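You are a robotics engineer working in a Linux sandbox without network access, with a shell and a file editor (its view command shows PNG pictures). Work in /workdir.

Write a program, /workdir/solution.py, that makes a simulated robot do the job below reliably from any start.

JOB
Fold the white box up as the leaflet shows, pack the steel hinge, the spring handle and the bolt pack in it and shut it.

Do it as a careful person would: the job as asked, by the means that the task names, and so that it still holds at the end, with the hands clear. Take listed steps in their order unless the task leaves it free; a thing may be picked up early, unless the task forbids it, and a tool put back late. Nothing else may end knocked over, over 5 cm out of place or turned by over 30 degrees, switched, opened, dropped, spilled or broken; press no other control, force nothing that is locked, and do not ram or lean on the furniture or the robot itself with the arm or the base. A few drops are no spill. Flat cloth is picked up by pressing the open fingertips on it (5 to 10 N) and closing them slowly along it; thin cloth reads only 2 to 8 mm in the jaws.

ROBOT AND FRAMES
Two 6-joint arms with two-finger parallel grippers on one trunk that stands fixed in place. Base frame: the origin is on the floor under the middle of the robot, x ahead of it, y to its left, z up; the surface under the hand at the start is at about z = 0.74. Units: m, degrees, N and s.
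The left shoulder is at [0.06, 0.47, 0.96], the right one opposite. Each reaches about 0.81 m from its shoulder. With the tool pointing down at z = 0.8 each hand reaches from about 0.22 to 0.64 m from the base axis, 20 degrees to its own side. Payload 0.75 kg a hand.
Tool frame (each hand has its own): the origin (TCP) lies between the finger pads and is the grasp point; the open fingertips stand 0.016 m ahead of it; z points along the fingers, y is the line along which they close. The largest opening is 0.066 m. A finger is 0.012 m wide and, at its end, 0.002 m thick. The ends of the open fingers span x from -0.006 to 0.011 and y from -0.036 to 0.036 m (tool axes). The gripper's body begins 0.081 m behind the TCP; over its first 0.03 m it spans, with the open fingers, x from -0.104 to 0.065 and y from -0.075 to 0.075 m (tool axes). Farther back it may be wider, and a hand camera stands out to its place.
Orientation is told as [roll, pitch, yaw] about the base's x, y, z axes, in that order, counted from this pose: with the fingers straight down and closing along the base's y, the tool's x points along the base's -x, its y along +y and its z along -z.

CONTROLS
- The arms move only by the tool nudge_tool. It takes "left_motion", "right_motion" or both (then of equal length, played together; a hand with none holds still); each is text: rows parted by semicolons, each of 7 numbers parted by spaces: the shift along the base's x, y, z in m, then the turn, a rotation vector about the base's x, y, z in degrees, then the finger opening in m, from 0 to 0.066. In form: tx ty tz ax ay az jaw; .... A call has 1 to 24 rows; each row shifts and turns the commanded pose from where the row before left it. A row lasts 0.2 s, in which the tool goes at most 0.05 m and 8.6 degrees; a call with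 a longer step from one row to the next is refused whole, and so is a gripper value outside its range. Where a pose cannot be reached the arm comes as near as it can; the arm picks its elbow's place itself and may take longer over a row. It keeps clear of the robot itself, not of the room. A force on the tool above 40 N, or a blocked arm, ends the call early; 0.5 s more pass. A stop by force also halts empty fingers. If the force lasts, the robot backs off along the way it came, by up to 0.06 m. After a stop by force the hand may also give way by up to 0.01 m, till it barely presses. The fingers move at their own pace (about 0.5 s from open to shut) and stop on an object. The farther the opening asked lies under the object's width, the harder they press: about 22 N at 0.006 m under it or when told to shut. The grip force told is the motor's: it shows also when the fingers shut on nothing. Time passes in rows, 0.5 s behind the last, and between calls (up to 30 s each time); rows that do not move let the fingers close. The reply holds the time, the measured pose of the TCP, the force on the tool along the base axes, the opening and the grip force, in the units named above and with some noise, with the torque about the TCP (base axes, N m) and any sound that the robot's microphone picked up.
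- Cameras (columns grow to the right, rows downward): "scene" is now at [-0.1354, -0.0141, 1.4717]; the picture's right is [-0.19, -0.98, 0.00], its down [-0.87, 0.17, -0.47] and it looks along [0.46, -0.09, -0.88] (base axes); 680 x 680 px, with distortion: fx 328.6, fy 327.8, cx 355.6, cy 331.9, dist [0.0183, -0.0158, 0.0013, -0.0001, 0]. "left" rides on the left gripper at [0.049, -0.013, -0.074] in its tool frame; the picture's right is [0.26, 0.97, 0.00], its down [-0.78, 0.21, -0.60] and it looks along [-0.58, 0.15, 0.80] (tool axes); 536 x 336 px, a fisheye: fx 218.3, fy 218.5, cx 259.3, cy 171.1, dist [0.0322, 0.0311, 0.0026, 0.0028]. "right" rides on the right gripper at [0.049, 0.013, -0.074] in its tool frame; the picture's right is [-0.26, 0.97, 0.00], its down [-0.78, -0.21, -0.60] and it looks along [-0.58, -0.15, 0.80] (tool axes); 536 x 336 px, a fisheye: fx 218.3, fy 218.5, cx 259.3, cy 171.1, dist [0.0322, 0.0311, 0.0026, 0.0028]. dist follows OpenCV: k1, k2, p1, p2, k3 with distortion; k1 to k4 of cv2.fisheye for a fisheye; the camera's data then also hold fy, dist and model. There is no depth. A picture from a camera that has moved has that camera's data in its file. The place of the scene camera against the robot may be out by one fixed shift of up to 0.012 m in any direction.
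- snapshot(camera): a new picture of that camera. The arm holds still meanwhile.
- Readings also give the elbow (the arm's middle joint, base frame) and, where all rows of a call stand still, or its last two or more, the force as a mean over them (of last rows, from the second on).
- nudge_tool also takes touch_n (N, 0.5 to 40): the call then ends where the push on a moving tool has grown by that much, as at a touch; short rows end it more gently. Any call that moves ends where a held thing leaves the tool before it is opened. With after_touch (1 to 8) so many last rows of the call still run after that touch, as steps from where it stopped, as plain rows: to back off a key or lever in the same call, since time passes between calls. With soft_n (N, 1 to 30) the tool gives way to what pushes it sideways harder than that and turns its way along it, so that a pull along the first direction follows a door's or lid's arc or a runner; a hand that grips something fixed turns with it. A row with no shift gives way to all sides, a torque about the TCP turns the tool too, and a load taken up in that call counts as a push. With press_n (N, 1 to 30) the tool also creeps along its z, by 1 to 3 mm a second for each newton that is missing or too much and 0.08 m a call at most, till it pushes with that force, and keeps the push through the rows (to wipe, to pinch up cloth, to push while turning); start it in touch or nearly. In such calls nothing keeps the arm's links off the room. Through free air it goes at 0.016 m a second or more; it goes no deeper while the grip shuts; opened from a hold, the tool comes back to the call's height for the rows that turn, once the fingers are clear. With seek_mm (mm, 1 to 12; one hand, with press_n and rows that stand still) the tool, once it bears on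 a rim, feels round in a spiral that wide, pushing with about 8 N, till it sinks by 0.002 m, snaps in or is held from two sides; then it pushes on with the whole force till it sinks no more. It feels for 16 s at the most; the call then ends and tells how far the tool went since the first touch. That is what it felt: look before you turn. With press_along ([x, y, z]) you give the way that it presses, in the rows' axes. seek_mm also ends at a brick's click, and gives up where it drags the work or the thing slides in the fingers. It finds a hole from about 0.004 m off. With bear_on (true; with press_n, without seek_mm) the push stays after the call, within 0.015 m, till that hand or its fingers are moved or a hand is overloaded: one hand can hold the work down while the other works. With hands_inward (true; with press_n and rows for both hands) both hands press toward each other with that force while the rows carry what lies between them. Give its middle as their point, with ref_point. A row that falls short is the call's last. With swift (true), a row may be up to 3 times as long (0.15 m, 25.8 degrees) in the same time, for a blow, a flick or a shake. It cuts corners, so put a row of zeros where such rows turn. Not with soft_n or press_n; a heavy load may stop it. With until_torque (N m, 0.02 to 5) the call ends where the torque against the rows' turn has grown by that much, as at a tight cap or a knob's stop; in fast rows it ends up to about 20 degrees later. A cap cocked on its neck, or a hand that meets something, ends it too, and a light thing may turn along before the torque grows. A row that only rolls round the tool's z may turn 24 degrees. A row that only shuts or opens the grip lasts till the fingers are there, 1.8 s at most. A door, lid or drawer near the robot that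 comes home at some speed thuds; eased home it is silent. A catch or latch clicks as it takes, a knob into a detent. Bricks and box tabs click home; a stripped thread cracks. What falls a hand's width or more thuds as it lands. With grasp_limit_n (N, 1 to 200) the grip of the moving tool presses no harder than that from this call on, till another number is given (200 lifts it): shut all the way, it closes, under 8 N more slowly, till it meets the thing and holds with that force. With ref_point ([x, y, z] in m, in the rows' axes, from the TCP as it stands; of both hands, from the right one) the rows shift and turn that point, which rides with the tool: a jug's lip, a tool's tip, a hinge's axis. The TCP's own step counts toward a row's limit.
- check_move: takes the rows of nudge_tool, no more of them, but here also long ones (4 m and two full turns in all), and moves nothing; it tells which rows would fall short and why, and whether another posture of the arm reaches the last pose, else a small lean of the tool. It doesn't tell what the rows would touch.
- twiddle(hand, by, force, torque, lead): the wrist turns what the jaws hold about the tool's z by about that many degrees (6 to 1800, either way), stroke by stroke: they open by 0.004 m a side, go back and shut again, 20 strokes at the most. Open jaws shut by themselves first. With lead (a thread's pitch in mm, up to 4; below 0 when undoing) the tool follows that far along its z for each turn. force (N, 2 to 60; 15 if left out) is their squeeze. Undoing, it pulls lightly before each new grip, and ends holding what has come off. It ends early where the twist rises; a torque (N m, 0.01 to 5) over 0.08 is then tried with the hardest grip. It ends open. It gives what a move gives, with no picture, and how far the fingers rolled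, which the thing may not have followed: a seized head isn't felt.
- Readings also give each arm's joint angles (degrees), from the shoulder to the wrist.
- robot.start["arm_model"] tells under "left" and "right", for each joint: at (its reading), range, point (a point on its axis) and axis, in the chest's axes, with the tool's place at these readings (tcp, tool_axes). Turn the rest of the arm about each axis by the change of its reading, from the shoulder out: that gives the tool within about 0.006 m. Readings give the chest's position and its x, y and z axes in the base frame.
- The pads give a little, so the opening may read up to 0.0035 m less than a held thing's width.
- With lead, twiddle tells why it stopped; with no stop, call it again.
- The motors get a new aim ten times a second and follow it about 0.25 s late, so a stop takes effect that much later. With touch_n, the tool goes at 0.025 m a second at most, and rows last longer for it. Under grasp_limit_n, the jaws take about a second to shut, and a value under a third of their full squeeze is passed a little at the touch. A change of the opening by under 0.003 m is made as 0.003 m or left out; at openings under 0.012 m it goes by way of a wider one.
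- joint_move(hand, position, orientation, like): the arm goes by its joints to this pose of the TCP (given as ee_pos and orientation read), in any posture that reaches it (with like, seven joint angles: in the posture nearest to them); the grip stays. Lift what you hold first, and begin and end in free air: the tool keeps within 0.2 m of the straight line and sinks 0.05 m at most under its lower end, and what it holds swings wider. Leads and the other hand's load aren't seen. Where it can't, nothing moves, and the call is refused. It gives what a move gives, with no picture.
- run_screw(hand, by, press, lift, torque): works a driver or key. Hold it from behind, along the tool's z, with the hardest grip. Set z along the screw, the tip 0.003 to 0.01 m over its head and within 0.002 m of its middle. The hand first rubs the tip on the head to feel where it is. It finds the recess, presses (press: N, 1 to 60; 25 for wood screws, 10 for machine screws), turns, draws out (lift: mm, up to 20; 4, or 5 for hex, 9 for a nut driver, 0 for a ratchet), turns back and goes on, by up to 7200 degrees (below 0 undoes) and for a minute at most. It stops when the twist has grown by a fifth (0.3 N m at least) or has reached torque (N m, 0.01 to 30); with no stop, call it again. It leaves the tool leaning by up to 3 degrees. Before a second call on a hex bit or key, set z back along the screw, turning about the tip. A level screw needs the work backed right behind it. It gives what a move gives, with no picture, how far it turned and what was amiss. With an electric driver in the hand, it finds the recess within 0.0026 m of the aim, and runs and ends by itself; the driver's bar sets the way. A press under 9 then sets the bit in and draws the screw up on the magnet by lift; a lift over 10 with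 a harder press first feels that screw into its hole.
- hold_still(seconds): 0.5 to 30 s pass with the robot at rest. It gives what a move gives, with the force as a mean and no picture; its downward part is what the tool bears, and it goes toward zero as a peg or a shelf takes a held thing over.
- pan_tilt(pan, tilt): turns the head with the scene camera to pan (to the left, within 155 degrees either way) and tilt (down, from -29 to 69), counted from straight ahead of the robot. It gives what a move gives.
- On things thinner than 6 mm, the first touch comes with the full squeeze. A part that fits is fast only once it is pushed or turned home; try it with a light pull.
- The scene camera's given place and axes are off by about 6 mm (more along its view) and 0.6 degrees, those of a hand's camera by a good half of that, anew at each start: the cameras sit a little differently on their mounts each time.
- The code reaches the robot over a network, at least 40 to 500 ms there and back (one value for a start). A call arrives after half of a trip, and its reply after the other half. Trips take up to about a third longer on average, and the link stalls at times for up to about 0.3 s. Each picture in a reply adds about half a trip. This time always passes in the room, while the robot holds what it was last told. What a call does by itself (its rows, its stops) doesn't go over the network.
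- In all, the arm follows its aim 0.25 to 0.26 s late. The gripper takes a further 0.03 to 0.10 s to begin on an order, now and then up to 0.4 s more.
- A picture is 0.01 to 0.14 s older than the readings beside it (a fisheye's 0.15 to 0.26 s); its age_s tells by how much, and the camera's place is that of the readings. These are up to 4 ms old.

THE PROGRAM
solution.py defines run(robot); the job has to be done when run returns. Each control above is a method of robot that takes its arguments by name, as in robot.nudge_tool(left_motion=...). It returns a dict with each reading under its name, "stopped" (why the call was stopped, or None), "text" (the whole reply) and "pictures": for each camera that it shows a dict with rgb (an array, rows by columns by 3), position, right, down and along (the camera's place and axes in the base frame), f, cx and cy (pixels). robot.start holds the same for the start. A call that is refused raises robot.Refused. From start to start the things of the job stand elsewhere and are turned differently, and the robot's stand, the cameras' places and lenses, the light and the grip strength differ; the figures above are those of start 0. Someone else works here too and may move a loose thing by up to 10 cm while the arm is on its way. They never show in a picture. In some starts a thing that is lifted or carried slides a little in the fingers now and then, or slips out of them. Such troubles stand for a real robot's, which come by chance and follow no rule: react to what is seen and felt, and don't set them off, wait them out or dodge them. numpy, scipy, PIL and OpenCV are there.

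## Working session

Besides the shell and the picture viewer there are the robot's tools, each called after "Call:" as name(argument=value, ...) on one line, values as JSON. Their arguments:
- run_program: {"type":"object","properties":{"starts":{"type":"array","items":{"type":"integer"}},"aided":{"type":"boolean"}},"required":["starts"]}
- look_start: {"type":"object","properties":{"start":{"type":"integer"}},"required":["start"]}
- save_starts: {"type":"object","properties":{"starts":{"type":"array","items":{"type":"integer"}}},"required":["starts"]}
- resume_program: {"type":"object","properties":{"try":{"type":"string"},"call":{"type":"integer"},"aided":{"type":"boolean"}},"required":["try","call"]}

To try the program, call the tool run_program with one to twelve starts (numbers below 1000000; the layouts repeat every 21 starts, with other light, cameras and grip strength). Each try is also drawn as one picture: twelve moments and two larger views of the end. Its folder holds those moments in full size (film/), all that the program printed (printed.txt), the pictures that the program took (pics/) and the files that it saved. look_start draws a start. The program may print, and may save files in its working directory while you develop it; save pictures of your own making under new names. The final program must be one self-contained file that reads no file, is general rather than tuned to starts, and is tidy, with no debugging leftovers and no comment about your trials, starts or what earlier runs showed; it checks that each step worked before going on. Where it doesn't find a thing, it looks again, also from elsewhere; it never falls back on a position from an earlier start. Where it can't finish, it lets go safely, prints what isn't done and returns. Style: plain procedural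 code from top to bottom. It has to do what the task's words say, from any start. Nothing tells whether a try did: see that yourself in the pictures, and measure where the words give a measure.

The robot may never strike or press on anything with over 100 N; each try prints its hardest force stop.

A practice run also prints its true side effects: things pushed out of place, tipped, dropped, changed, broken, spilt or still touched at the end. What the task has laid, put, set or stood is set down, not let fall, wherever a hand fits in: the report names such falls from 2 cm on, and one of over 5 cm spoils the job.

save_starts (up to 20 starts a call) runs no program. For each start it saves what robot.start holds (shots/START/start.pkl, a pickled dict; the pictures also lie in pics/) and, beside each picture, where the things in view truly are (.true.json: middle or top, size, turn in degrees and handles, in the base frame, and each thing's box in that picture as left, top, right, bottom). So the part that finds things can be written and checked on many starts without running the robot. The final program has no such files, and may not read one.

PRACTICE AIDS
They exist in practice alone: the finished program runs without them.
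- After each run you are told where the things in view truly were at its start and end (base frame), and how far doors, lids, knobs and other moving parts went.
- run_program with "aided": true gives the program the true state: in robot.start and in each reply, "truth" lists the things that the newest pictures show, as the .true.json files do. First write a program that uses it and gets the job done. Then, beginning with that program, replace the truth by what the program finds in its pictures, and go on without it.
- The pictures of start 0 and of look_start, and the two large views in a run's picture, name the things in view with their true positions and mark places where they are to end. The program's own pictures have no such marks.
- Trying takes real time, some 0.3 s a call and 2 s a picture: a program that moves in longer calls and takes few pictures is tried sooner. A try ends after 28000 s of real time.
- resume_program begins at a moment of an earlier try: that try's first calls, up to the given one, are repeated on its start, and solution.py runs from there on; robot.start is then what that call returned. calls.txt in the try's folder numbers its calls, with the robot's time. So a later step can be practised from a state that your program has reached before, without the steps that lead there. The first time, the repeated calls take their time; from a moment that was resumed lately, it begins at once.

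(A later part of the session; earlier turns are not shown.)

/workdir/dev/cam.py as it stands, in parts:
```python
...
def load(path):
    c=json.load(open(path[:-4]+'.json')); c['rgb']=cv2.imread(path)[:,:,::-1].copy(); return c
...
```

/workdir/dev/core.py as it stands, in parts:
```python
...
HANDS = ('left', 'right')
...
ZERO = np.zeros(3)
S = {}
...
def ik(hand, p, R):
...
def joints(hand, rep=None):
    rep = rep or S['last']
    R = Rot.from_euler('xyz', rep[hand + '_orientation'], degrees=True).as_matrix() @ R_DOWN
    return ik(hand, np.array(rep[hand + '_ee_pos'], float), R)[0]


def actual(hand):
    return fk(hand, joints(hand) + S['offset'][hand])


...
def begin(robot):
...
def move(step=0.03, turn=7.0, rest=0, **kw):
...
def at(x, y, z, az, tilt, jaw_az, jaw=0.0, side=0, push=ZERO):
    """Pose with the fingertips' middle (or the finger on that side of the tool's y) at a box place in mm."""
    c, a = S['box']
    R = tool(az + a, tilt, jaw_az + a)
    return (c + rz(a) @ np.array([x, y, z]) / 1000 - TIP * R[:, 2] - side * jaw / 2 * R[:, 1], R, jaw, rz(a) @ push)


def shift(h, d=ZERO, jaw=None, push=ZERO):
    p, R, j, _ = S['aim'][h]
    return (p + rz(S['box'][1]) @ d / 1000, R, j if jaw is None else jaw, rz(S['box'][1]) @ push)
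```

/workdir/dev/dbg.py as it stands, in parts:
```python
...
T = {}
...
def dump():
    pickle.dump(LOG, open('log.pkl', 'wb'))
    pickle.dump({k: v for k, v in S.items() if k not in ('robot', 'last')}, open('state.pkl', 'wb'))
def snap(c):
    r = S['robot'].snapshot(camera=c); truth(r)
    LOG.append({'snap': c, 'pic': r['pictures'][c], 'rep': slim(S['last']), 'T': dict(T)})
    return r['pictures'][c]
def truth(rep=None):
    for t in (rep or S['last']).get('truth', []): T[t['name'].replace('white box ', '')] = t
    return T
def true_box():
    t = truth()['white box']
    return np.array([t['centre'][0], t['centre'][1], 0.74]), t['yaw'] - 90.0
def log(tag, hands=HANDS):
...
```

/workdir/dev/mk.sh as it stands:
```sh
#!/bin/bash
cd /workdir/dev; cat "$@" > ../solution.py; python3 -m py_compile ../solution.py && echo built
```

Call:
resume_program(try="016_start5", call=32, aided=true)

```text
start 5: the program ran to its end; ended at 183 s after 38 calls; force stops 1, the hardest at 40 N; side effects: none; picture: runs/017_start5/film.png
truly, at the start (base frame, m): white box middle [0.398, -0.147, 0.742], turned 136.0 degrees; steel hinge middle [0.549, 0.127, 0.749], turned -122.0 degrees; white box inside top [0.397, -0.148, 0.743], turned 136.0 degrees; spring handle middle [0.584, 0.012, 0.752], turned -151.0 degrees; bolt pack middle [0.63, -0.174, 0.75], turned -111.0 degrees; white box left back ear middle [0.404, -0.303, 0.741], turned to 0.0 degrees (shut 90.0, open 0.0); white box left side middle [0.479, -0.226, 0.742], turned to 0.0 degrees (shut 90.0, open 0.0); white box back wall middle [0.322, -0.225, 0.741], turned to 0.0 degrees (shut 90.0, open 0.0); white box left lid wing middle [0.322, -0.372, 0.741], turned to 0.0 degrees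 (shut 90.0, open 0.0); leaflet middle [0.504, -0.495, 0.873], turned -136.0 degrees; white box lid middle [0.251, -0.298, 0.741], turned to 0.0 degrees (shut 90.0, open 0.0); white box right front ear middle [0.392, 0.009, 0.742], turned to -0.0 degrees (shut 90.0, open 0.0); white box right side middle [0.317, -0.068, 0.742], turned to -0.0 degrees (shut 90.0, open 0.0); white box left front ear middle [0.554, -0.149, 0.742], turned to -0.0 degrees (shut 90.0, open 0.0); white box right back ear middle [0.242, -0.145, 0.741], turned to 0.0 degrees (shut 90.0, open 0.0); white box front wall middle [0.474, -0.07, 0.742], turned to -0.0 degrees (shut 90.0, open 0.0)
truly, at the end (base frame, m): white box middle [0.41, -0.046, 0.742], turned 129.0 degrees; steel hinge middle [0.562, 0.136, 0.749], turned -138.0 degrees; white box inside top [0.409, -0.047, 0.743], turned 129.0 degrees; spring handle middle [0.615, 0.061, 0.752], turned 153.0 degrees; bolt pack middle [0.63, -0.174, 0.75], turned -111.0 degrees; white box front wall middle [0.495, 0.022, 0.742], turned to -0.8 degrees (shut 90.0, open 0.0); white box right back ear middle [0.264, -0.024, 0.765], turned to -40.0 degrees (shut 90.0, open 0.0); white box wall top middle [0.518, 0.04, 0.742], turned to 0.8 degrees (shut 90.0, open 0.0); white box back wall middle [0.326, -0.114, 0.741], turned to 0.2 degrees (shut 90.0, open 0.0); white box right side middle [0.354, 0.024, 0.768], turned to 81.9 degrees (shut 90.0, open 0.0); white box inner wall middle [0.541, 0.059, 0.742], turned to 0.6 degrees (shut 90.0, open 0.0); white box left front ear middle [0.565, -0.067, 0.742], turned to -0.0 degrees (shut 90.0, open 0.0); white box right front ear middle [0.42, 0.102, 0.766], turned to -41.0 degrees (shut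 90.0, open 0.0); white box left side middle [0.481, -0.134, 0.742], turned to 0.5 degrees (shut 90.0, open 0.0); white box lid middle [0.246, -0.178, 0.741], turned to -0.0 degrees (shut 90.0, open 0.0); white box right lid wing middle [0.179, -0.1, 0.742], turned to 0.0 degrees (shut 90.0, open 0.0)
truly, parts that move: white box left back ear turns from 90 (shut) to 0 (open) degrees: 0 at the start, 0 to 0.3 on the way, 0.3 at the end; white box left side turns from 90 (shut) to 0 (open) degrees: 0 at the start, 0 to 0.5 on the way, 0.5 at the end; white box back wall turns from 90 (shut) to 0 (open) degrees: 0 at the start, 0 to 0.8 on the way, 0.2 at the end; white box left lid wing turns from 90 (shut) to 0 (open) degrees: 0 at the start, 0 to 0 on the way, 0 at the end; white box lid turns from 90 (shut) to 0 (open) degrees: 0 at the start, -0.3 to 0 on the way, -0 at the end; white box right front ear turns from 90 (shut) to 0 (open) degrees: -0 at the start, -78.9 to -0 on the way, -41 at the end; white box right side turns from 90 (shut) to 0 (open) degrees: -0 at the start, -0 to 161.7 on the way, 81.9 at the end; white box left front ear turns from 90 (shut) to 0 (open) degrees: -0 at the start, -0 to -0 on the way, -0 at the end
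 e -0,-1,1 F -1,-1,-4 | r -20,-50,-0 e -0,-0,-3 F -7,1,20
140     box 416 -59 a47 |RS139 RF-8 RB-8 | l -2,56,30 e -2,1,3 F 4,15,6 | r -20,-51,-1 e -0,-1,-4 F -6,1,18
z20     box 417 -60 a47 |RS146 RF-25 RB-25 | l -2,53,26 e -2,1,6 F 4,18,11
z14     box 418 -60 a47 |RS151 RF-40 RB-40 | l -3,50,23 e -2,-2,10 F 3,15,14
z9      box 418 -61 a47 |RS158 RF-69 RB-69 | l -2,49,18 e -2,-4,10 F 3,11,11
z6      box 418 -61 a47 |RS160 RF-74 RB-74 | l -2,48,17 e -2,-5,12 F 4,13,13
press   box 418 -61 a47 |RS161 RF-79 RB-79 | l -2,47,16 e -2,-5,10 F 3,14,24
back    box 418 -61 a47 |RS92 RF-39 RB-39
held    box 419 -61 a47 |RS162 RF-79 RB-79 | l -3,49,15 e -2,-4,10 F 1,4,26
back    box 419 -61 a47 |RS97 RF-45 RB-45
near    box 419 -61 a47 |RS158 RF-68 RB-68 | l -0,72,9 e 0,-3,3 F -1,-4,27
back    box 419 -60 a47 |RS97 RF-45 RB-45
lhold   box 419 -62 a47 |RS96 RF-45 RB-45 | l 30,0,7 e 0,-4,4 F 1,7,18 | r -20,-48,32 e -1,-2,-1 F 4,-1,-3
pre     box 419 -62 a47 |RS96 RF-45 RB-45 | r -71,59,44 e -1,-1,-1 F -4,-2,1
th90 e1 0.33 box 419 -62 a47 |RS88 RF-45 RB-45 | r -71,84,44 e -1,-2,-2 F -5,-2,2
th80 e1 1.08 box 419 -62 a47 |RS88 RF-45 RB-45 | r -71,85,44 e -1,-9,-1 F -8,-5,5
th70 e1 1.42 box 419 -61 a47 |RS83 RF-46 RB-44 | r -70,89,43 e 1,-12,-1 F -10,-6,7
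th60 e1 2.09 box 419 -61 a46 |RS83 RF-48 RB-42 | r -70,88,43 e 3,-18,3 F -13,-9,14
th50 e1 2.57 box 420 -59 a45 |RS83 RF-52 RB-40 | r -70,88,43 e 7,-23,7 F -14,-11,20
th40 e1 3.17 box 421 -58 a43 |RS83 RF-57 RB-36 FW-1 | r -70,88,42 e 12,-25,12 F -15,-13,25
th30 e1 3.45 box 421 -57 a42 TILT1 |RS83 RF-62 RB-33 FW-2 | r -69,90,42 e 16,-27,18 F -17,-15,29
   !! ['stopped in row 2 (right hand): the force on the tool passed its limit at 40 N (the readings are from after the stop); the commanded pose is now the measured one']
th20 e1 0.00 box 418 -54 a39 |RS83 RF-46 RB-36 FW-1 | r -69,84,40 e 0,0,0 F 2,-0,-1
th30 e1 0.10 box 410 -46 a39 |RS82 RF-41 RB-40 | r -88,98,30 e 1,2,7 F -0,-1,1
th40 e1 -0.27 box 410 -46 a39 |RS82 RF-41 RB-40 | r -89,96,38 e 1,3,8 F 4,2,-4
th50 e1 -0.14 box 410 -46 a39 |RS82 RF-41 RB-40 | r -87,90,43 e 1,3,8 F 5,2,-4
th60 e1 -0.01 box 410 -46 a39 |RS82 RF-41 RB-40 | r -86,83,47 e 1,3,7 F 4,2,-4
th70 e1 -0.04 box 410 -46 a39 |RS82 RF-41 RB-40 | r -85,75,51 e 1,1,7 F 4,3,-4
th80 e1 -0.14 box 410 -46 a39 |RS82 RF-41 RB-40 | r -84,69,53 e 2,3,8 F 5,4,-3
th90 e1 -0.07 box 410 -46 a39 |RS82 RF-41 RB-40 | r -82,61,54 e 2,3,8 F 5,2,-3
th100 e1 -0.11 box 410 -46 a39 |RS82 RF-41 RB-40 | r -82,53,53 e 2,3,8 F 6,3,-4
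```

```bash
cd /workdir; cat runs/016_start5/calls.txt | tr '\n' ';' | cut -c1-900; cat > dev/e1.py <<'EOF'

def run(robot):
    begin(robot); snap('scene'); S['box'] = true_box(); S['side'] = {'left': -1}
    S['offset'] = {'left': np.array([-0.5, 0.11, -0.25, 0.51, 1.72, -0.79]), 'right': np.array([-1.05, 0.69, -0.82, 2.19, 1.36, -2.05])}
    for h in HANDS: S['aim'][h] = actual(h) + (0.06, ZERO)
    Rr = lambda x, y, z, F=ZERO: at(x, y, z, 90, 15, 0, 0.06, 0, F)
    L = lambda x, y, z, t=25, F=ZERO: at(x, y, z, -90, t, -90, 0.06, -1, F)
    move(right=[Rr(-20, -50, 15), Rr(-20, -50, 3), Rr(-20, -50, 3, [0, 0, -8])], step=0.005); log('hold', [])
    def arc(th, r, t=25):
        c, s = np.cos(np.radians(th)), np.sin(np.radians(th))
        return L(0, 86.5 + r * c, 0.5 + r * s, t)
    for wait in (0, 5, 5, 10, 20, 30, 90):
        move(left=[arc(th, 42) for th in range(20, 131, 10)], step=0.01)
        for k in range(int(np.ceil(wait / 30))): S['last'] = robot.hold_still(seconds=min(wait, 30))
        top = truth()['right side']['now']
        move(left=[arc(th, 42) for th in range(130, 19, -10)], step=0.01)
        now = truth()['right side']['now']
        print(wait, top, now, now / (top - 9))
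    S['last'] = robot.hold_still(seconds=30); log('wait', [])
    move(left=[L(0, 130, 110, 25), at(0, -40, 110, -90, 30, 0, 0.06), at(30, -40, 15, -90, 30, 0, 0.06)], right=[shift('right', [0, 0, 30], 0.0), at(-150, 20, 45, 0, 25, 90, 0.0)], step=0.02)
    move(left=[at(30, -40, 3, -90, 30, 0, 0.06), at(30, -40, 3, -90, 30, 0, 0.06, 0, [0, 0, -8])], step=0.004); log('lhold')
    S['box'] = true_box()
    P = lambda y, z: at(-70, y, z, 0, 25, 90, 0.0)
    move(right=[P(20, 45), P(60, 45)], step=0.01); log('pre', ['right'])
    for th in (90, 80, 70, 60, 50, 40, 30, 20, 40, 60, 80, 100):
        move(right=P(86.5 + 45 * np.cos(np.radians(th)), 1 + 45 * np.sin(np.radians(th))), step=0.004)
        e = ik('right', *S['cmd']['right'])[0] - joints('right')
        log('th%d e1 %.2f' % (th, e[0]), ['right'])
    snap('left'); dump()
EOF
dev/mk.sh core.py dbg.py e1.py
```

```text
1 0.9 s joint_move;2 1.7 s joint_move;3 6.4 s nudge_tool;4 8.2 s nudge_tool;5 9.6 s nudge_tool;6 13.1 s nudge_tool;7 16.0 s nudge_tool;8 18.4 s nudge_tool;9 18.5 s snapshot;10 20.6 s nudge_tool;11 20.7 s snapshot;12 22.2 s nudge_tool;13 23.6 s nudge_tool;14 29.2 s hold_still;15 31.1 s nudge_tool;16 32.9 s nudge_tool;17 38.5 s hold_still;18 40.7 s nudge_tool;19 43.0 s nudge_tool;20 48.6 s hold_still;21 51.4 s nudge_tool;22 54.2 s nudge_tool;23 59.8 s hold_still;24 63.1 s nudge_tool;25 66.4 s nudge_tool;26 72.0 s hold_still;27 75.7 s nudge_tool;28 79.3 s nudge_tool;29 84.9 s hold_still;30 88.9 s nudge_tool;31 93.0 s nudge_tool;32 98.6 s hold_still;33 129.2 s hold_still;34 129.3 s snapshot;
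built
```

Call:
resume_program(try="016_start5", call=26, aided=true)

```text
start 5: the program ran to its end; ended at 340 s after 43 calls; force stops 0; side effects: kit box is still touched; picture: runs/018_start5/film.png
truly, at the start (base frame, m): white box middle [0.398, -0.147, 0.742], turned 136.0 degrees; steel hinge middle [0.549, 0.127, 0.749], turned -122.0 degrees; white box inside top [0.397, -0.148, 0.743], turned 136.0 degrees; spring handle middle [0.584, 0.012, 0.752], turned -151.0 degrees; bolt pack middle [0.63, -0.174, 0.75], turned -111.0 degrees; white box left back ear middle [0.404, -0.303, 0.741], turned to 0.0 degrees (shut 90.0, open 0.0); white box left side middle [0.479, -0.226, 0.742], turned to 0.0 degrees (shut 90.0, open 0.0); white box back wall middle [0.322, -0.225, 0.741], turned to 0.0 degrees (shut 90.0, open 0.0); white box left lid wing middle [0.322, -0.372, 0.741], turned to 0.0 degrees (shut 90.0, open 0.0); leaflet middle [0.504, -0.495, 0.873], turned -136.0 degrees; white box lid middle [0.251, -0.298, 0.741], turned to 0.0 degrees (shut 90.0, open 0.0); white box right front ear middle [0.392, 0.009, 0.742], turned to -0.0 degrees (shut 90.0, open 0.0); white box right side middle [0.317, -0.068, 0.742], turned to -0.0 degrees (shut 90.0, open 0.0); white box left front ear middle [0.554, -0.149, 0.742], turned to -0.0 degrees (shut 90.0, open 0.0); white box right back ear middle [0.242, -0.145, 0.741], turned to 0.0 degrees (shut 90.0, open 0.0); white box front wall middle [0.474, -0.07, 0.742], turned to -0.0 degrees (shut 90.0, open 0.0)
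truly, at the end (base frame, m): white box middle [0.417, -0.064, 0.741], turned 137.0 degrees; steel hinge middle [0.553, 0.132, 0.749], turned -132.0 degrees; white box inside top [0.416, -0.065, 0.743], turned 137.0 degrees; spring handle middle [0.614, 0.061, 0.752], turned 154.0 degrees; bolt pack middle [0.63, -0.174, 0.75], turned -111.0 degrees; white box right back ear middle [0.266, -0.07, 0.759], turned to -0.7 degrees (shut 90.0, open 0.0); white box front wall middle [0.491, 0.016, 0.742], turned to 0.4 degrees (shut 90.0, open 0.0); white box left side middle [0.5, -0.141, 0.742], turned to 0.4 degrees (shut 90.0, open 0.0); white box right side middle [0.34, 0.009, 0.76], turned to 42.9 degrees (shut 90.0, open 0.0); white box back wall middle [0.344, -0.143, 0.741], turned to 0.0 degrees (shut 90.0, open 0.0); white box left front ear middle [0.573, -0.062, 0.742], turned to 0.0 degrees (shut 90.0, open 0.0); white box wall top middle [0.511, 0.037, 0.742], turned to 0.3 degrees (shut 90.0, open 0.0); white box inner wall middle [0.532, 0.059, 0.742], turned to 0.2 degrees (shut 90.0, open 0.0); white box right lid wing middle [0.196, -0.151, 0.742], turned to 0.0 degrees (shut 90.0, open 0.0); white box right front ear middle [0.413, 0.087, 0.759], turned to -0.7 degrees (shut 90.0, open 0.0); white box left back ear middle [0.427, -0.219, 0.742], turned to 0.6 degrees (shut 90.0, open 0.0)
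truly, parts that move: white box left back ear turns from 90 (shut) to 0 (open) degrees: 0 at the start, 0 to 0.6 on the way, 0.6 at the end; white box left side turns from 90 (shut) to 0 (open) degrees: 0 at the start, 0 to 0.4 on the way, 0.4 at the end; white box back wall turns from 90 (shut) to 0 (open) degrees: 0 at the start, 0 to 0.1 on the way, 0 at the end; white box left lid wing turns from 90 (shut) to 0 (open) degrees: 0 at the start, 0 to 0 on the way, 0 at the end; white box lid turns from 90 (shut) to 0 (open) degrees: 0 at the start, -0.1 to 0 on the way, -0 at the end; white box right front ear turns from 90 (shut) to 0 (open) degrees: -0 at the start, -0.8 to -0 on the way, -0.7 at the end; white box right side turns from 90 (shut) to 0 (open) degrees: -0 at the start, -0 to 134.6 on the way, 42.9 at the end; white box left front ear turns from 90 (shut) to 0 (open) degrees: -0 at the start, -0 to -0 on the way, 0 at the end
hold    box 416 -59 a47 |RS50
0 132.6 67.2 0.5436893203883496
5 131.4 76.1 0.6217320261437908
5 132.5 78.1 0.6323886639676113
10 133.7 79.4 0.63672814755413
20 133.3 79.4 0.6387771520514883
30 133.8 79.4 0.6362179487179487
90 134.6 80.0 0.6369426751592357
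wait    box 418 -59 a47 |RS80
lhold   box 417 -63 a47 |RS80 | l 1,-40,7 e -1,-3,4 F 2,11,20 | r -148,22,47 e -1,-1,2 F 4,1,-3
pre     box 417 -63 a47 |RS80 | r -71,59,42 e -1,-1,-3 F -4,-2,1
th90 e1 0.04 box 417 -63 a47 |RS80 | r -71,85,44 e -1,-1,-2 F -5,-3,1
th80 e1 0.11 box 417 -63 a47 |RS78 | r -71,92,44 e -1,-2,-2 F -4,-1,2
th70 e1 0.40 box 417 -63 a47 |RS70 | r -71,99,42 e -1,-3,-2 F -4,-2,2
th60 e1 0.54 box 417 -64 a47 |RS61 | r -70,105,39 e -0,-4,-1 F -5,-3,2
th50 e1 0.47 box 417 -64 a47 |RS49 | r -68,113,34 e 1,-3,-2 F -4,-2,3
th40 e1 0.56 box 417 -64 a47 |RS40 | r -67,118,30 e 2,-4,0 F -4,-2,4
th30 e1 0.54 box 417 -64 a47 |RS29 | r -68,122,23 e 2,-4,-0 F -2,-3,5
th20 e1 0.27 box 417 -64 a47 |RS18 | r -68,127,17 e 1,-2,0 F -3,-2,5
th40 e1 -0.07 box 417 -64 a47 |RS35 | r -71,122,28 e -2,0,-2 F 4,1,-4
th60 e1 -0.23 box 417 -64 a47 |RS43 | r -72,112,38 e -3,2,-2 F 5,1,-4
th80 e1 -0.21 box 417 -64 a47 |RS43 | r -70,96,44 e -0,1,-2 F 5,1,-4
th100 e1 -0.40 box 417 -64 a47 |RS43 | r -71,81,44 e -2,2,-1 F 6,2,-3
```

```bash
cd /workdir
tail -2 runs/018_start5/calls.txt; cat > dev/e1.py <<'EOF'

def run(robot):
    begin(robot); snap('scene'); S['box'] = true_box(); S['side'] = {'right': -1}
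    S['offset'] = {'left': np.array([-0.5, 0.11, -0.25, 0.51, 1.72, -0.79]), 'right': np.array([-1.05, 0.69, -0.82, 2.19, 1.36, -2.05])}
    for h in HANDS: S['aim'][h] = actual(h) + (S['aim'][h][2], ZERO)
    H = lambda z, F=0: at(0, 20, z, -90, 30, 0, 0.06, 0, [0, 0, -F])
    R = lambda y, z, P=0, t=0: at(0, y, z, 35 + t, 20, 90, 0.06, -1, [0, P, 0])
    move(left=[H(20), H(3), H(3, 5)], step=0.005)
    move(right=[shift('right', [-50, -60, 40], 0.06), at(-100, -148, 60, 35, 20, 90, 0.06, -1), R(-145, 20)], step=0.02)
    S['box'] = true_box()
    def arc(th, r, P=0):
        return R(-86.5 - r * np.cos(np.radians(th)), r * np.sin(np.radians(th)), P)
    for P in (2.5, 3.5):
        move(right=[R(-144, 15), R(-144, -2)], step=0.003); log('down')
        move(right=[R(-139.5, -2, P)], step=0.003); log('push', ['right']); snap('right')
        for th in (2, 5, 10, 15, 20, 25, 30, 35, 40, 45):
            move(right=arc(th, 53, P), step=0.002); log('th%d' % th, ['right'])
            if th > 12 and T['left side']['now'] < 2: break
        snap('right')
        if T['left side']['now'] > 15: break
        move(right=R(-150, 30))
    move(right=[arc(45, 53), arc(45, 66), arc(20, 70)], step=0.004); log('off')
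    dump()
EOF
dev/mk.sh core.py dbg.py e1.py
```

```text
68 340.2 s nudge_tool
69 340.4 s snapshot
built
```

Call:
resume_program(try="018_start5", call=69, aided=true)

```text
start 5: the program ran to its end; ended at 372 s after 24 calls; force stops 0; side effects: none; picture: runs/019_start5/film.png
truly, at the start (base frame, m): white box middle [0.398, -0.147, 0.742], turned 136.0 degrees; steel hinge middle [0.549, 0.127, 0.749], turned -122.0 degrees; white box inside top [0.397, -0.148, 0.743], turned 136.0 degrees; spring handle middle [0.584, 0.012, 0.752], turned -151.0 degrees; bolt pack middle [0.63, -0.174, 0.75], turned -111.0 degrees; white box left back ear middle [0.404, -0.303, 0.741], turned to 0.0 degrees (shut 90.0, open 0.0); white box left side middle [0.479, -0.226, 0.742], turned to 0.0 degrees (shut 90.0, open 0.0); white box back wall middle [0.322, -0.225, 0.741], turned to 0.0 degrees (shut 90.0, open 0.0); white box left lid wing middle [0.322, -0.372, 0.741], turned to 0.0 degrees (shut 90.0, open 0.0); leaflet middle [0.504, -0.495, 0.873], turned -136.0 degrees; white box lid middle [0.251, -0.298, 0.741], turned to 0.0 degrees (shut 90.0, open 0.0); white box right front ear middle [0.392, 0.009, 0.742], turned to -0.0 degrees (shut 90.0, open 0.0); white box right side middle [0.317, -0.068, 0.742], turned to -0.0 degrees (shut 90.0, open 0.0); white box left front ear middle [0.554, -0.149, 0.742], turned to -0.0 degrees (shut 90.0, open 0.0); white box right back ear middle [0.242, -0.145, 0.741], turned to 0.0 degrees (shut 90.0, open 0.0); white box front wall middle [0.474, -0.07, 0.742], turned to -0.0 degrees (shut 90.0, open 0.0)
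truly, at the end (base frame, m): white box middle [0.397, -0.051, 0.742], turned 139.0 degrees; steel hinge middle [0.553, 0.132, 0.749], turned -132.0 degrees; white box inside top [0.396, -0.052, 0.743], turned 139.0 degrees; spring handle middle [0.614, 0.061, 0.752], turned 154.0 degrees; bolt pack middle [0.63, -0.174, 0.75], turned -111.0 degrees; white box left side middle [0.483, -0.125, 0.742], turned to -0.0 degrees (shut 90.0, open 0.0); white box front wall middle [0.468, 0.031, 0.742], turned to 0.0 degrees (shut 90.0, open 0.0); white box left back ear middle [0.413, -0.206, 0.742], turned to 0.6 degrees (shut 90.0, open 0.0); white box wall top middle [0.488, 0.054, 0.742], turned to 0.3 degrees (shut 90.0, open 0.0); white box left front ear middle [0.553, -0.043, 0.742], turned to 0.1 degrees (shut 90.0, open 0.0); white box back wall middle [0.327, -0.133, 0.742], turned to -0.0 degrees (shut 90.0, open 0.0); white box right side middle [0.317, 0.019, 0.76], turned to 43.4 degrees (shut 90.0, open 0.0); white box inner wall middle [0.507, 0.076, 0.742], turned to 0.2 degrees (shut 90.0, open 0.0); white box right front ear middle [0.387, 0.1, 0.759], turned to -0.7 degrees (shut 90.0, open 0.0); white box right back ear middle [0.247, -0.063, 0.759], turned to -0.7 degrees (shut 90.0, open 0.0); white box left lid wing middle [0.335, -0.28, 0.742], turned to 0.2 degrees (shut 90.0, open 0.0)
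truly, parts that move: white box left back ear turns from 90 (shut) to 0 (open) degrees: 0 at the start, 0 to 0.6 on the way, 0.6 at the end; white box left side turns from 90 (shut) to 0 (open) degrees: 0 at the start, -0.1 to 0.4 on the way, -0 at the end; white box back wall turns from 90 (shut) to 0 (open) degrees: 0 at the start, 0 to 0.1 on the way, -0 at the end; white box left lid wing turns from 90 (shut) to 0 (open) degrees: 0 at the start, 0 to 0.2 on the way, 0.2 at the end; white box lid turns from 90 (shut) to 0 (open) degrees: 0 at the start, -0.1 to 0 on the way, 0 at the end; white box right front ear turns from 90 (shut) to 0 (open) degrees: -0 at the start, -0.8 to -0 on the way, -0.7 at the end; white box right side turns from 90 (shut) to 0 (open) degrees: -0 at the start, -0 to 134.6 on the way, 43.4 at the end; white box left front ear turns from 90 (shut) to 0 (open) degrees: -0 at the start, -0 to 0.1 on the way, 0.1 at the end
   !! ['left hand out of reach, approached as far as the arm can: row 8 (row 8: the arm would meet the other arm; short by 0.003 m and 0.0 degrees)']
down    box 415 -62 a47 |RS43 | l 16,-11,13 e -0,-0,2 F -2,-8,-4 | r -2,-145,-0 e -2,-1,2 F -8,2,12
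push    box 415 -62 a47 |RS43 | r -2,-145,-0 e -2,-5,2 F -1,-3,8
th2     box 408 -58 a48 |RS43 | r -1,-139,-0 e -0,8,-2 F 8,-3,-2
th5     box 408 -57 a48 |RS43 | r -2,-139,0 e -1,9,-4 F 8,-3,-4
th10    box 404 -56 a48 |RS43 | r -2,-139,2 e -3,11,-7 F 6,-2,-3
th15    box 404 -55 a48 |RS43 | r -3,-139,7 e -3,12,-7 F 6,-1,-4
down    box 404 -55 a48 |RS43 | l 18,-25,15 e -1,-0,4 F -1,-5,-2 | r -4,-157,-1 e -3,-0,2 F -15,4,17
push    box 404 -55 a48 |RS43 | r -3,-157,-0 e -2,-4,2 F -3,-5,10
th2     box 398 -51 a49 |RS43 | r 1,-139,-0 e 2,20,-2 F 6,-1,-1
th5     box 398 -51 a49 |RS43 | r -1,-139,0 e 0,20,-4 F 5,-2,-3
th10    box 397 -51 a49 |RS43 | r -2,-139,2 e -1,20,-7 F 6,-2,-5
th15    box 397 -51 a49 |RS43 | r -2,-139,7 e -2,19,-6 F 6,-1,-4
off     box 397 -51 a49 |RS43 | l 18,-33,17 e -1,-1,6 F -0,-3,-2 | r -3,-172,21 e -1,1,-3 F -6,2,2
```

```bash
cd /workdir; cat > dev/lay.py <<'EOF'
import json,glob,numpy as np
for s in range(20):
    t=json.load(open(glob.glob(f'/workdir/shots/{s}/pics/*scene.true.json')[0])) if glob.glob(f'/workdir/shots/{s}/pics/*scene.true.json') else None
    t=t if isinstance(t,list) else t.get('things',t)
    d={x['name']:x for x in t}
    b=d['white box'];c=np.array(b['centre'][:2]);a=np.radians(b['yaw']-90)
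    R=np.array([[np.cos(a),np.sin(a)],[-np.sin(a),np.cos(a)]])
    o='%2d c %.2f %.2f a %3.0f dL %.2f dR %.2f |'%(s,*c,np.degrees(a),np.hypot(*(c-[.06,.47])),np.hypot(*(c-[.06,-.47])))
    for k in ['steel hinge','spring handle','bolt pack','leaflet']:
        if k in d:
            p=np.array(d[k]['centre'][:2]);o+=' %.2f,%5.2f y%4.0f (%4.0f,%4.0f)|'%(*p,d[k]['yaw'],*(R@(p-c)*1000))
        else: o+=' none |'
    print(o)
EOF
python3 dev/lay.py; python3 - <<'EOF'
import cv2,numpy as np
a=cv2.imread('/workdir/shots/3/pics/000_scene.png');b=cv2.imread('/workdir/runs/019_start5/pics/'+sorted([f for f in __import__('os').listdir('/workdir/runs/019_start5/pics') if f.endswith('scene.png')])[-1])
f=lambda im:np.clip(255*(cv2.resize(im[20:400,100:680],None,fx=1.5,fy=1.5,interpolation=cv2.INTER_CUBIC)/255.)**0.55,0,255).astype(np.uint8)
cv2.imwrite('/workdir/dev/m.png',np.vstack([f(a),f(b)]))
EOF
```

```text
 0 c 0.38 -0.18 a  39 dL 0.73 dR 0.43 | 0.47, 0.04 y-128 ( 203, 116)| 0.57, 0.01 y-145 ( 268,  25)| 0.63,-0.09 y-159 ( 253, -83)| 0.54,-0.49 y-141 ( -73,-341)|
 1 c 0.39 -0.22 a  42 dL 0.77 dR 0.42 | 0.42, 0.06 y-133 ( 206, 193)| 0.55,-0.00 y-154 ( 266,  54)| 0.64,-0.12 y -98 ( 245, -94)| none |
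 2 c 0.26 -0.17 a  47 dL 0.67 dR 0.36 | 0.46, 0.07 y-119 ( 310,  21)| 0.53, 0.03 y-145 ( 333, -54)| 0.52,-0.08 y-112 ( 245,-128)| 0.51,-0.52 y-139 ( -81,-419)|
 3 c 0.34 -0.29 a  44 dL 0.81 dR 0.33 | 0.48, 0.04 y-159 ( 328, 144)| 0.52,-0.04 y-131 ( 303,  56)| 0.64,-0.12 y-121 ( 335, -87)| 0.58,-0.45 y-141 (  67,-282)|
 4 c 0.33 -0.27 a  20 dL 0.79 dR 0.34 | 0.51, 0.08 y-147 ( 283, 272)| 0.38, 0.02 y-164 ( 144, 252)| 0.50,-0.06 y-135 ( 234, 143)| 0.48,-0.54 y-131 (  49,-300)|
 5 c 0.40 -0.15 a  46 dL 0.70 dR 0.47 | 0.55, 0.13 y-122 ( 302,  82)| 0.58, 0.01 y-151 ( 244, -23)| 0.63,-0.17 y-111 ( 142,-186)| 0.50,-0.49 y-136 (-177,-318)|
 6 c 0.35 -0.12 a  37 dL 0.66 dR 0.45 | 0.46, 0.10 y-140 ( 216, 118)| 0.56, 0.05 y-167 ( 266,  20)| 0.60,-0.18 y-115 ( 161,-189)| none |
 7 c 0.35 -0.20 a  61 dL 0.73 dR 0.40 | 0.47, 0.04 y-139 ( 271,  15)| 0.56, 0.02 y-135 ( 290, -71)| 0.61,-0.07 y-155 ( 236,-158)| none |
 8 c 0.34 -0.28 a  13 dL 0.80 dR 0.34 | 0.52, 0.08 y-129 ( 254, 303)| 0.56,-0.02 y-148 ( 269, 199)| 0.61,-0.11 y-102 ( 300,  97)| 0.61,-0.40 y-128 ( 241,-181)|
 9 c 0.31 -0.26 a  12 dL 0.78 dR 0.33 | 0.38, 0.02 y-171 ( 124, 260)| 0.53, 0.02 y-106 ( 269, 236)| 0.59,-0.18 y-148 ( 288,  19)| 0.51,-0.55 y-132 ( 135,-318)|
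10 c 0.35 -0.21 a  55 dL 0.74 dR 0.39 | 0.36, 0.01 y-115 ( 185, 119)| 0.48, 0.04 y-123 ( 281,  38)| 0.59,-0.06 y-158 ( 259,-103)| 0.64,-0.42 y-134 (  -9,-357)|
11 c 0.40 -0.24 a  37 dL 0.79 dR 0.41 | 0.48, 0.03 y-133 ( 228, 173)| 0.57, 0.02 y-152 ( 292, 105)| 0.63,-0.07 y-112 ( 286,   1)| 0.61,-0.45 y-142 (  41,-288)|
12 c 0.30 -0.25 a  36 dL 0.76 dR 0.32 | 0.48, 0.04 y-138 ( 318, 118)| 0.56, 0.01 y-126 ( 371,  55)| 0.59,-0.10 y-150 ( 330, -53)| 0.55,-0.49 y-137 (  66,-347)|
13 c 0.31 -0.18 a  56 dL 0.70 dR 0.38 | 0.47, 0.10 y-127 ( 325,  20)| 0.54,-0.04 y-137 ( 246,-116)| 0.58,-0.18 y-117 ( 155,-226)| 0.60,-0.41 y-136 ( -25,-378)|
14 c 0.32 -0.22 a  28 dL 0.74 dR 0.36 | 0.47, 0.09 y-160 ( 282, 201)| 0.52, 0.01 y-154 ( 290, 107)| 0.60,-0.17 y-167 ( 268, -89)| 0.53,-0.53 y-138 (  37,-371)|
15 c 0.36 -0.19 a  81 dL 0.73 dR 0.41 | 0.48, 0.03 y-109 ( 236, -75)| 0.55,-0.00 y-130 ( 213,-155)| 0.62,-0.16 y-126 (  72,-248)| 0.51,-0.55 y-130 (-329,-200)|
16 c 0.36 -0.17 a  61 dL 0.71 dR 0.42 | 0.52, 0.12 y-107 ( 331,   6)| 0.59, 0.06 y-119 ( 318, -87)| 0.60,-0.20 y-149 (  93,-221)| none |
17 c 0.40 -0.26 a  18 dL 0.80 dR 0.40 | 0.46, 0.04 y-127 ( 150, 269)| 0.56, 0.00 y-116 ( 234, 202)| 0.62,-0.11 y-130 ( 260,  69)| 0.60,-0.47 y-141 ( 128,-261)|
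18 c 0.36 -0.15 a  45 dL 0.69 dR 0.44 | 0.44, 0.08 y-148 ( 222, 107)| 0.59, 0.11 y-171 ( 344,  26)| 0.65,-0.12 y-166 ( 220,-182)| none |
19 c 0.41 -0.23 a  34 dL 0.78 dR 0.43 | 0.40, 0.06 y-146 ( 152, 241)| 0.50,-0.02 y-120 ( 195, 123)| 0.59,-0.04 y -92 ( 252,  58)| none |
```

View /workdir/dev/m.png

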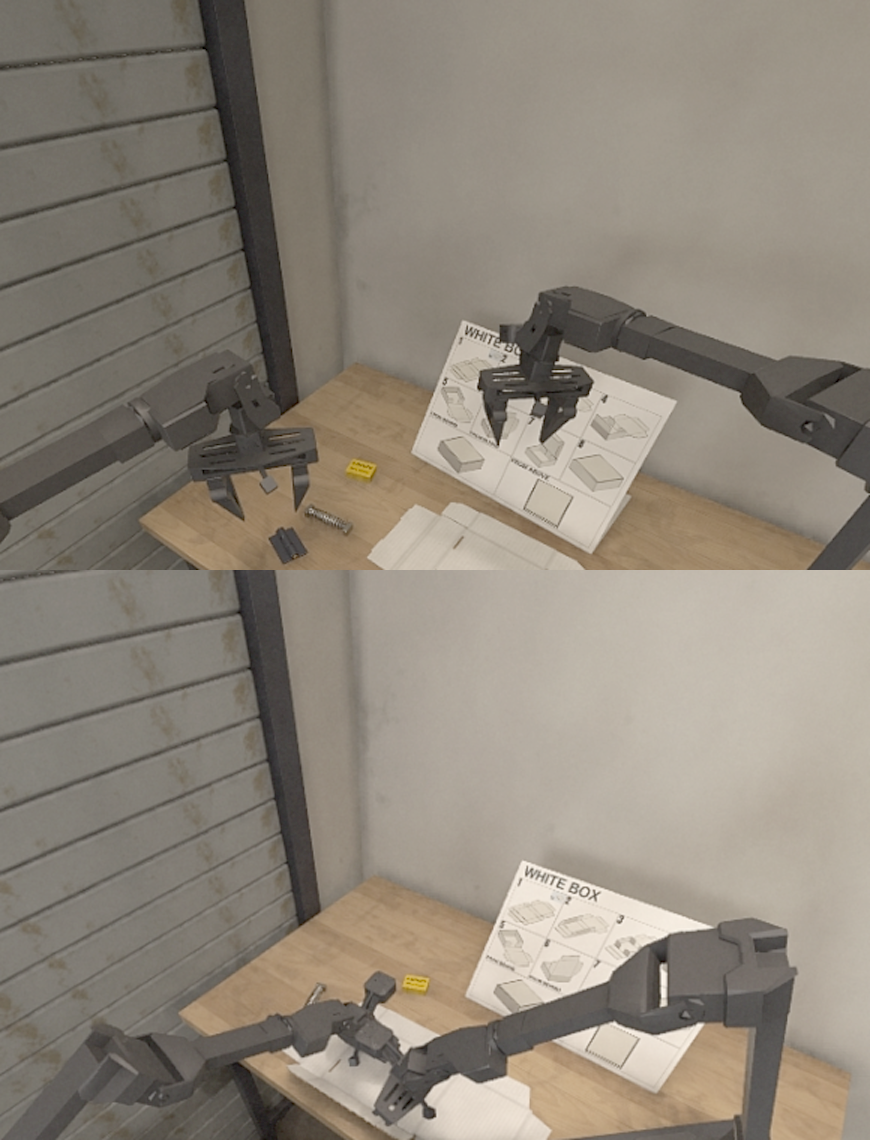

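```bash
cd /workdir; cat > dev/e1.py <<'EOF'

def run(robot):
    begin(robot); snap('scene'); S['box'] = true_box(); S['side'] = {'right': -1}
    S['offset'] = {'left': np.array([-0.5, 0.11, -0.25, 0.51, 1.72, -0.79]), 'right': np.array([-1.05, 0.69, -0.82, 2.19, 1.36, -2.05])}
    for h in HANDS: S['aim'][h] = actual(h) + (S['aim'][h][2], ZERO)
    H = lambda z, F=0: at(0, 20, z, -90, 30, 0, 0.06, 0, [0, 0, -F])
    R = lambda y, z, P=0, t=0: at(0, y, z, 35 + t, 20, 90, 0.06, -1, [0, P, 0])
    move(right=[shift('right', [-50, -60, 40], 0.06), at(-100, -148, 60, 35, 20, 90, 0.06, -1), R(-145, 20)], step=0.02)
    move(left=[H(20), H(3), H(3, 6)], step=0.005)
    S['box'] = true_box()
    def arc(th, r, P=0):
        return R(-86.5 - r * np.cos(np.radians(th)), r * np.sin(np.radians(th)), P)
    for P in (2.5, 3.5):
        move(right=[R(-144, 15), R(-144, -2)], step=0.003); log('down')
        move(right=[R(-139.5, -2, P)], step=0.003); log('push', ['right']); snap('right')
        for th in (2, 5, 10, 15, 20, 25, 30, 35, 40, 45):
            move(right=arc(th, 53, P), step=0.002); log('th%d' % th, ['right'])
            if th > 17 and T['left side']['now'] < 2: break
        snap('right')
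        if T['left side']['now'] > 15: break
        move(right=R(-150, 30))
    move(right=[arc(45, 53), arc(45, 66), arc(20, 70)], step=0.004); log('off')
    S['box'] = true_box()
    move(right=[arc(5, 62), arc(5, 42)], step=0.004); log('under')
    for top in (92, 40, 92, 55, 92, 60, 92):
        now = T['left side']['now']
        if top > now:
            move(right=[arc(th, 42) for th in np.linspace(now - 10, top, 8)], step=0.01); S['last'] = robot.hold_still(seconds=8); log('top', [])
            move(right=[arc(th, 42) for th in np.linspace(top, 30, 8)], step=0.01); log('rest', [])
        else:
            move(right=[R(-130, 10), R(-150, 10), R(-150, 70), R(-70, 70), R(-70, 45)] + [arc(th, 42) for th in np.linspace(100, top + 4, 8)], step=0.01); S['last'] = robot.hold_still(seconds=4); log('rev', [])
            move(right=[arc(th, 42) for th in np.linspace(top + 4, 110, 8)] + [R(-70, 70), R(-150, 70), R(-150, 10), R(-130, 10)], step=0.01); log('rest', [])
    dump()
EOF
dev/mk.sh core.py dbg.py e1.py
```

```text
built
```

Call:
resume_program(try="018_start5", call=69, aided=true)

```text
start 5: the program ran to its end; ended at 479 s after 48 calls; force stops 0; side effects: kit box is still touched; picture: runs/020_start5/film.png
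truly, at the start (base frame, m): white box middle [0.398, -0.147, 0.742], turned 136.0 degrees; steel hinge middle [0.549, 0.127, 0.749], turned -122.0 degrees; white box inside top [0.397, -0.148, 0.743], turned 136.0 degrees; spring handle middle [0.584, 0.012, 0.752], turned -151.0 degrees; bolt pack middle [0.63, -0.174, 0.75], turned -111.0 degrees; white box left back ear middle [0.404, -0.303, 0.741], turned to 0.0 degrees (shut 90.0, open 0.0); white box left side middle [0.479, -0.226, 0.742], turned to 0.0 degrees (shut 90.0, open 0.0); white box back wall middle [0.322, -0.225, 0.741], turned to 0.0 degrees (shut 90.0, open 0.0); white box left lid wing middle [0.322, -0.372, 0.741], turned to 0.0 degrees (shut 90.0, open 0.0); leaflet middle [0.504, -0.495, 0.873], turned -136.0 degrees; white box lid middle [0.251, -0.298, 0.741], turned to 0.0 degrees (shut 90.0, open 0.0); white box right front ear middle [0.392, 0.009, 0.742], turned to -0.0 degrees (shut 90.0, open 0.0); white box right side middle [0.317, -0.068, 0.742], turned to -0.0 degrees (shut 90.0, open 0.0); white box left front ear middle [0.554, -0.149, 0.742], turned to -0.0 degrees (shut 90.0, open 0.0); white box right back ear middle [0.242, -0.145, 0.741], turned to 0.0 degrees (shut 90.0, open 0.0); white box front wall middle [0.474, -0.07, 0.742], turned to -0.0 degrees (shut 90.0, open 0.0)
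truly, at the end (base frame, m): white box middle [0.416, -0.066, 0.741], turned 137.0 degrees; steel hinge middle [0.553, 0.132, 0.749], turned -132.0 degrees; white box inside top [0.415, -0.067, 0.743], turned 137.0 degrees; spring handle middle [0.614, 0.061, 0.752], turned 154.0 degrees; bolt pack middle [0.63, -0.174, 0.75], turned -111.0 degrees; white box left side middle [0.498, -0.143, 0.741], turned to 0.0 degrees (shut 90.0, open 0.0); white box right side middle [0.338, 0.006, 0.76], turned to 43.2 degrees (shut 90.0, open 0.0); white box left back ear middle [0.425, -0.222, 0.742], turned to 0.5 degrees (shut 90.0, open 0.0); white box front wall middle [0.49, 0.013, 0.742], turned to 0.3 degrees (shut 90.0, open 0.0); white box back wall middle [0.342, -0.145, 0.741], turned to 0.0 degrees (shut 90.0, open 0.0); white box left front ear middle [0.572, -0.065, 0.742], turned to 0.1 degrees (shut 90.0, open 0.0); white box right back ear middle [0.265, -0.072, 0.759], turned to -0.6 degrees (shut 90.0, open 0.0); white box wall top middle [0.51, 0.035, 0.742], turned to 0.3 degrees (shut 90.0, open 0.0); white box inner wall middle [0.53, 0.056, 0.742], turned to 0.2 degrees (shut 90.0, open 0.0); white box left lid wing middle [0.344, -0.293, 0.742], turned to 0.1 degrees (shut 90.0, open 0.0); white box lid middle [0.272, -0.22, 0.742], turned to -0.0 degrees (shut 90.0, open 0.0)
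truly, parts that move: white box left back ear turns from 90 (shut) to 0 (open) degrees: 0 at the start, 0 to 0.6 on the way, 0.5 at the end; white box left side turns from 90 (shut) to 0 (open) degrees: 0 at the start, 0 to 7.1 on the way, 0 at the end; white box back wall turns from 90 (shut) to 0 (open) degrees: 0 at the start, 0 to 0.1 on the way, 0 at the end; white box left lid wing turns from 90 (shut) to 0 (open) degrees: 0 at the start, 0 to 0.2 on the way, 0.1 at the end; white box lid turns from 90 (shut) to 0 (open) degrees: 0 at the start, 0 to 0 on the way, -0 at the end; white box right front ear turns from 90 (shut) to 0 (open) degrees: -0 at the start, -0.7 to -0 on the way, -0.7 at the end; white box right side turns from 90 (shut) to 0 (open) degrees: -0 at the start, -0 to 43.2 on the way, 43.2 at the end; white box left front ear turns from 90 (shut) to 0 (open) degrees: -0 at the start, -0 to 0.1 on the way, 0.1 at the end
down    box 415 -64 a47 |RS43 | l 1,15,7 e 0,-3,3 F 2,8,17 | r -1,-143,-0 e -2,0,2 F -8,1,13
push    box 415 -64 a47 |RS43 | r -1,-143,-0 e -1,-4,2 F 1,-3,8
th2     box 415 -64 a47 |RS43 | r -1,-139,-0 e -1,-0,-2 F 6,-4,-2
th5     box 415 -64 a47 |RS43 | r -1,-139,-0 e -2,-0,-5 F 9,-5,-4
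th10    box 415 -64 a47 |RS43 LS2 | r -3,-139,2 e -4,-0,-7 F 6,-4,-4
th15    box 415 -64 a47 |RS43 LS1 | r -1,-124,7 e -2,13,-7 F 7,-2,-4
th20    box 415 -64 a47 |RS43 LS1 | r -1,-123,11 e -2,13,-6 F 7,-2,-5
down    box 415 -64 a47 |RS43 LS1 | l 1,14,7 e -0,-4,4 F 1,6,16 | r -2,-144,-0 e -2,-0,2 F -10,0,13
push    box 415 -64 a47 |RS43 LS1 | r -1,-143,-0 e -1,-4,2 F -1,-6,8
th2     box 415 -64 a47 |RS43 LS1 | r -0,-140,-0 e -1,-0,-2 F 5,-5,-4
th5     box 415 -65 a47 |RS43 LS2 | r -0,-139,1 e -2,-0,-4 F 9,-7,-5
th10    box 415 -65 a47 |RS43 LS4 | r -1,-139,3 e -3,-1,-6 F 9,-7,-6
th15    box 415 -65 a47 |RS43 LS7 | r -2,-138,6 e -4,-1,-7 F 7,-7,-5
th20    box 415 -65 a47 |RS43 | r 1,-115,11 e -1,20,-7 F 6,-1,-4
off     box 415 -65 a47 |RS43 | l 1,15,7 e -1,-4,4 F 2,5,15 | r 2,-150,21 e 0,1,-3 F -6,2,3
under   box 415 -65 a47 |RS43 | l 1,15,7 e -1,-4,4 F 1,6,16 | r -3,-140,-0 e -3,-11,-4 F 9,-5,-3
top     box 415 -65 a47 |RS43 LS1
rest    box 415 -65 a47 |RS43 LS1
top     box 415 -66 a47 |RS43
rest    box 415 -66 a47 |RS43
top     box 416 -66 a47 |RS43
rest    box 416 -66 a47 |RS43
top     box 416 -66 a47 |RS43
rest    box 416 -66 a47 |RS43
top     box 416 -66 a47 |RS43
rest    box 416 -66 a47 |RS43
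top     box 416 -66 a47 |RS43
rest    box 416 -66 a47 |RS43
top     box 416 -66 a47 |RS43
rest    box 416 -66 a47 |RS43
```

```bash
cd /workdir
cat > dev/e3.py <<'EOF'

def cs(th): return np.cos(np.radians(th)), np.sin(np.radians(th))
def ang(k): return truth()[k]['now']
def wait(s): S['last'] = S['robot'].hold_still(seconds=s)
def run(robot):
    begin(robot); snap('scene'); S['box'] = true_box(); S['side'] = {'right': -1, 'left': -1}
    S['offset'] = {'left': np.array([-0.5, 0.11, -0.25, 0.51, 1.72, -0.79]), 'right': np.array([-1.05, 0.69, -0.82, 2.19, 1.36, -2.05])}
    for h in HANDS: S['aim'][h] = actual(h) + (S['aim'][h][2], ZERO)
    HR = lambda z, F=0: at(0, -50, z, 90, 15, 0, 0.06, 0, [0, 0, -F])
    HL = lambda z, F=0: at(0, 10, z, -90, 30, 0, 0.06, 0, [0, 0, -F])
    L = lambda y, z, t=25: at(0, y, z, -90, t, -90, 0.06, -1)
    move(right=[shift('right', [-50, -60, 40], 0.06), at(-80, -100, 60, 90, 15, 0, 0.06)], step=0.02)
    move(left=[shift('left', [0, 30, 80]), L(150, 90), L(150, 10)], step=0.02)
    move(right=[HR(20), HR(3), HR(3, 6)], step=0.01)
    arc = lambda th: L(86.5 + 42 * cs(th)[0], 42 * cs(th)[1])
    move(left=[arc(th) for th in range(20, 131, 10)], step=0.01); wait(8); log('top', [])
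    move(left=[arc(th) for th in range(130, 39, -10)], step=0.01); log('rest', [])
    S['box'] = true_box(); a = ang('right side')
    W = lambda th, jaw, r=20: at(-45, 86.5 + r * cs(th)[0], 1.5 + r * cs(th)[1], -90, 90 - th, -90, jaw)
    R = lambda y, z, t=50: at(-30, y, z, 90, t, 90, 0.06, -1)
    move(left=[W(a, 0.06, 80)], right=[shift('right', [0, 0, 20]), at(-30, -170, 60, 90, 30, 90, 0.06, -1), R(-170, 20)], step=0.02)
    move(left=[W(a, 0.06, 20)], step=0.01); move(left=W(a, 0.0), rest=3); log('pinch', ['left'])
    for d in (10, 20, 30, 40):
        move(left=[W(a - d + 5, 0), W(a - d, 0)], step=0.005); log('d%d' % d, ['left']); print(T['left side']['centre'], T['white box']['tilt'], S['last']['left_opening'])
        if T['left side']['centre'][2] > 0.765: break
    snap('right')
    move(right=[R(-160, 2), R(-112, 2)], step=0.01); log('under', ['right'])
    move(left=[W(a - d + 10, 0)], step=0.005); move(left=W(a - d + 10, 0.06), rest=3); log('open', [])
    move(left=[W(a - d + 10, 0.06, 90), HL(90), HL(25)], step=0.02); log('over', []); snap('right')
    move(left=[HL(3), HL(3, 8)], step=0.005); log('hold')
    arc = lambda th: R(-86.5 - 42 * cs(th)[0], 42 * cs(th)[1], max(20, 50 - th / 2))
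    move(right=[arc(th) for th in range(20, 131, 10)], step=0.01); wait(8); log('top')
    move(right=[arc(th) for th in range(130, 39, -10)], step=0.01); log('rest', [])
    dump()
EOF
dev/mk.sh core.py dbg.py e3.py
```

```text
built
```

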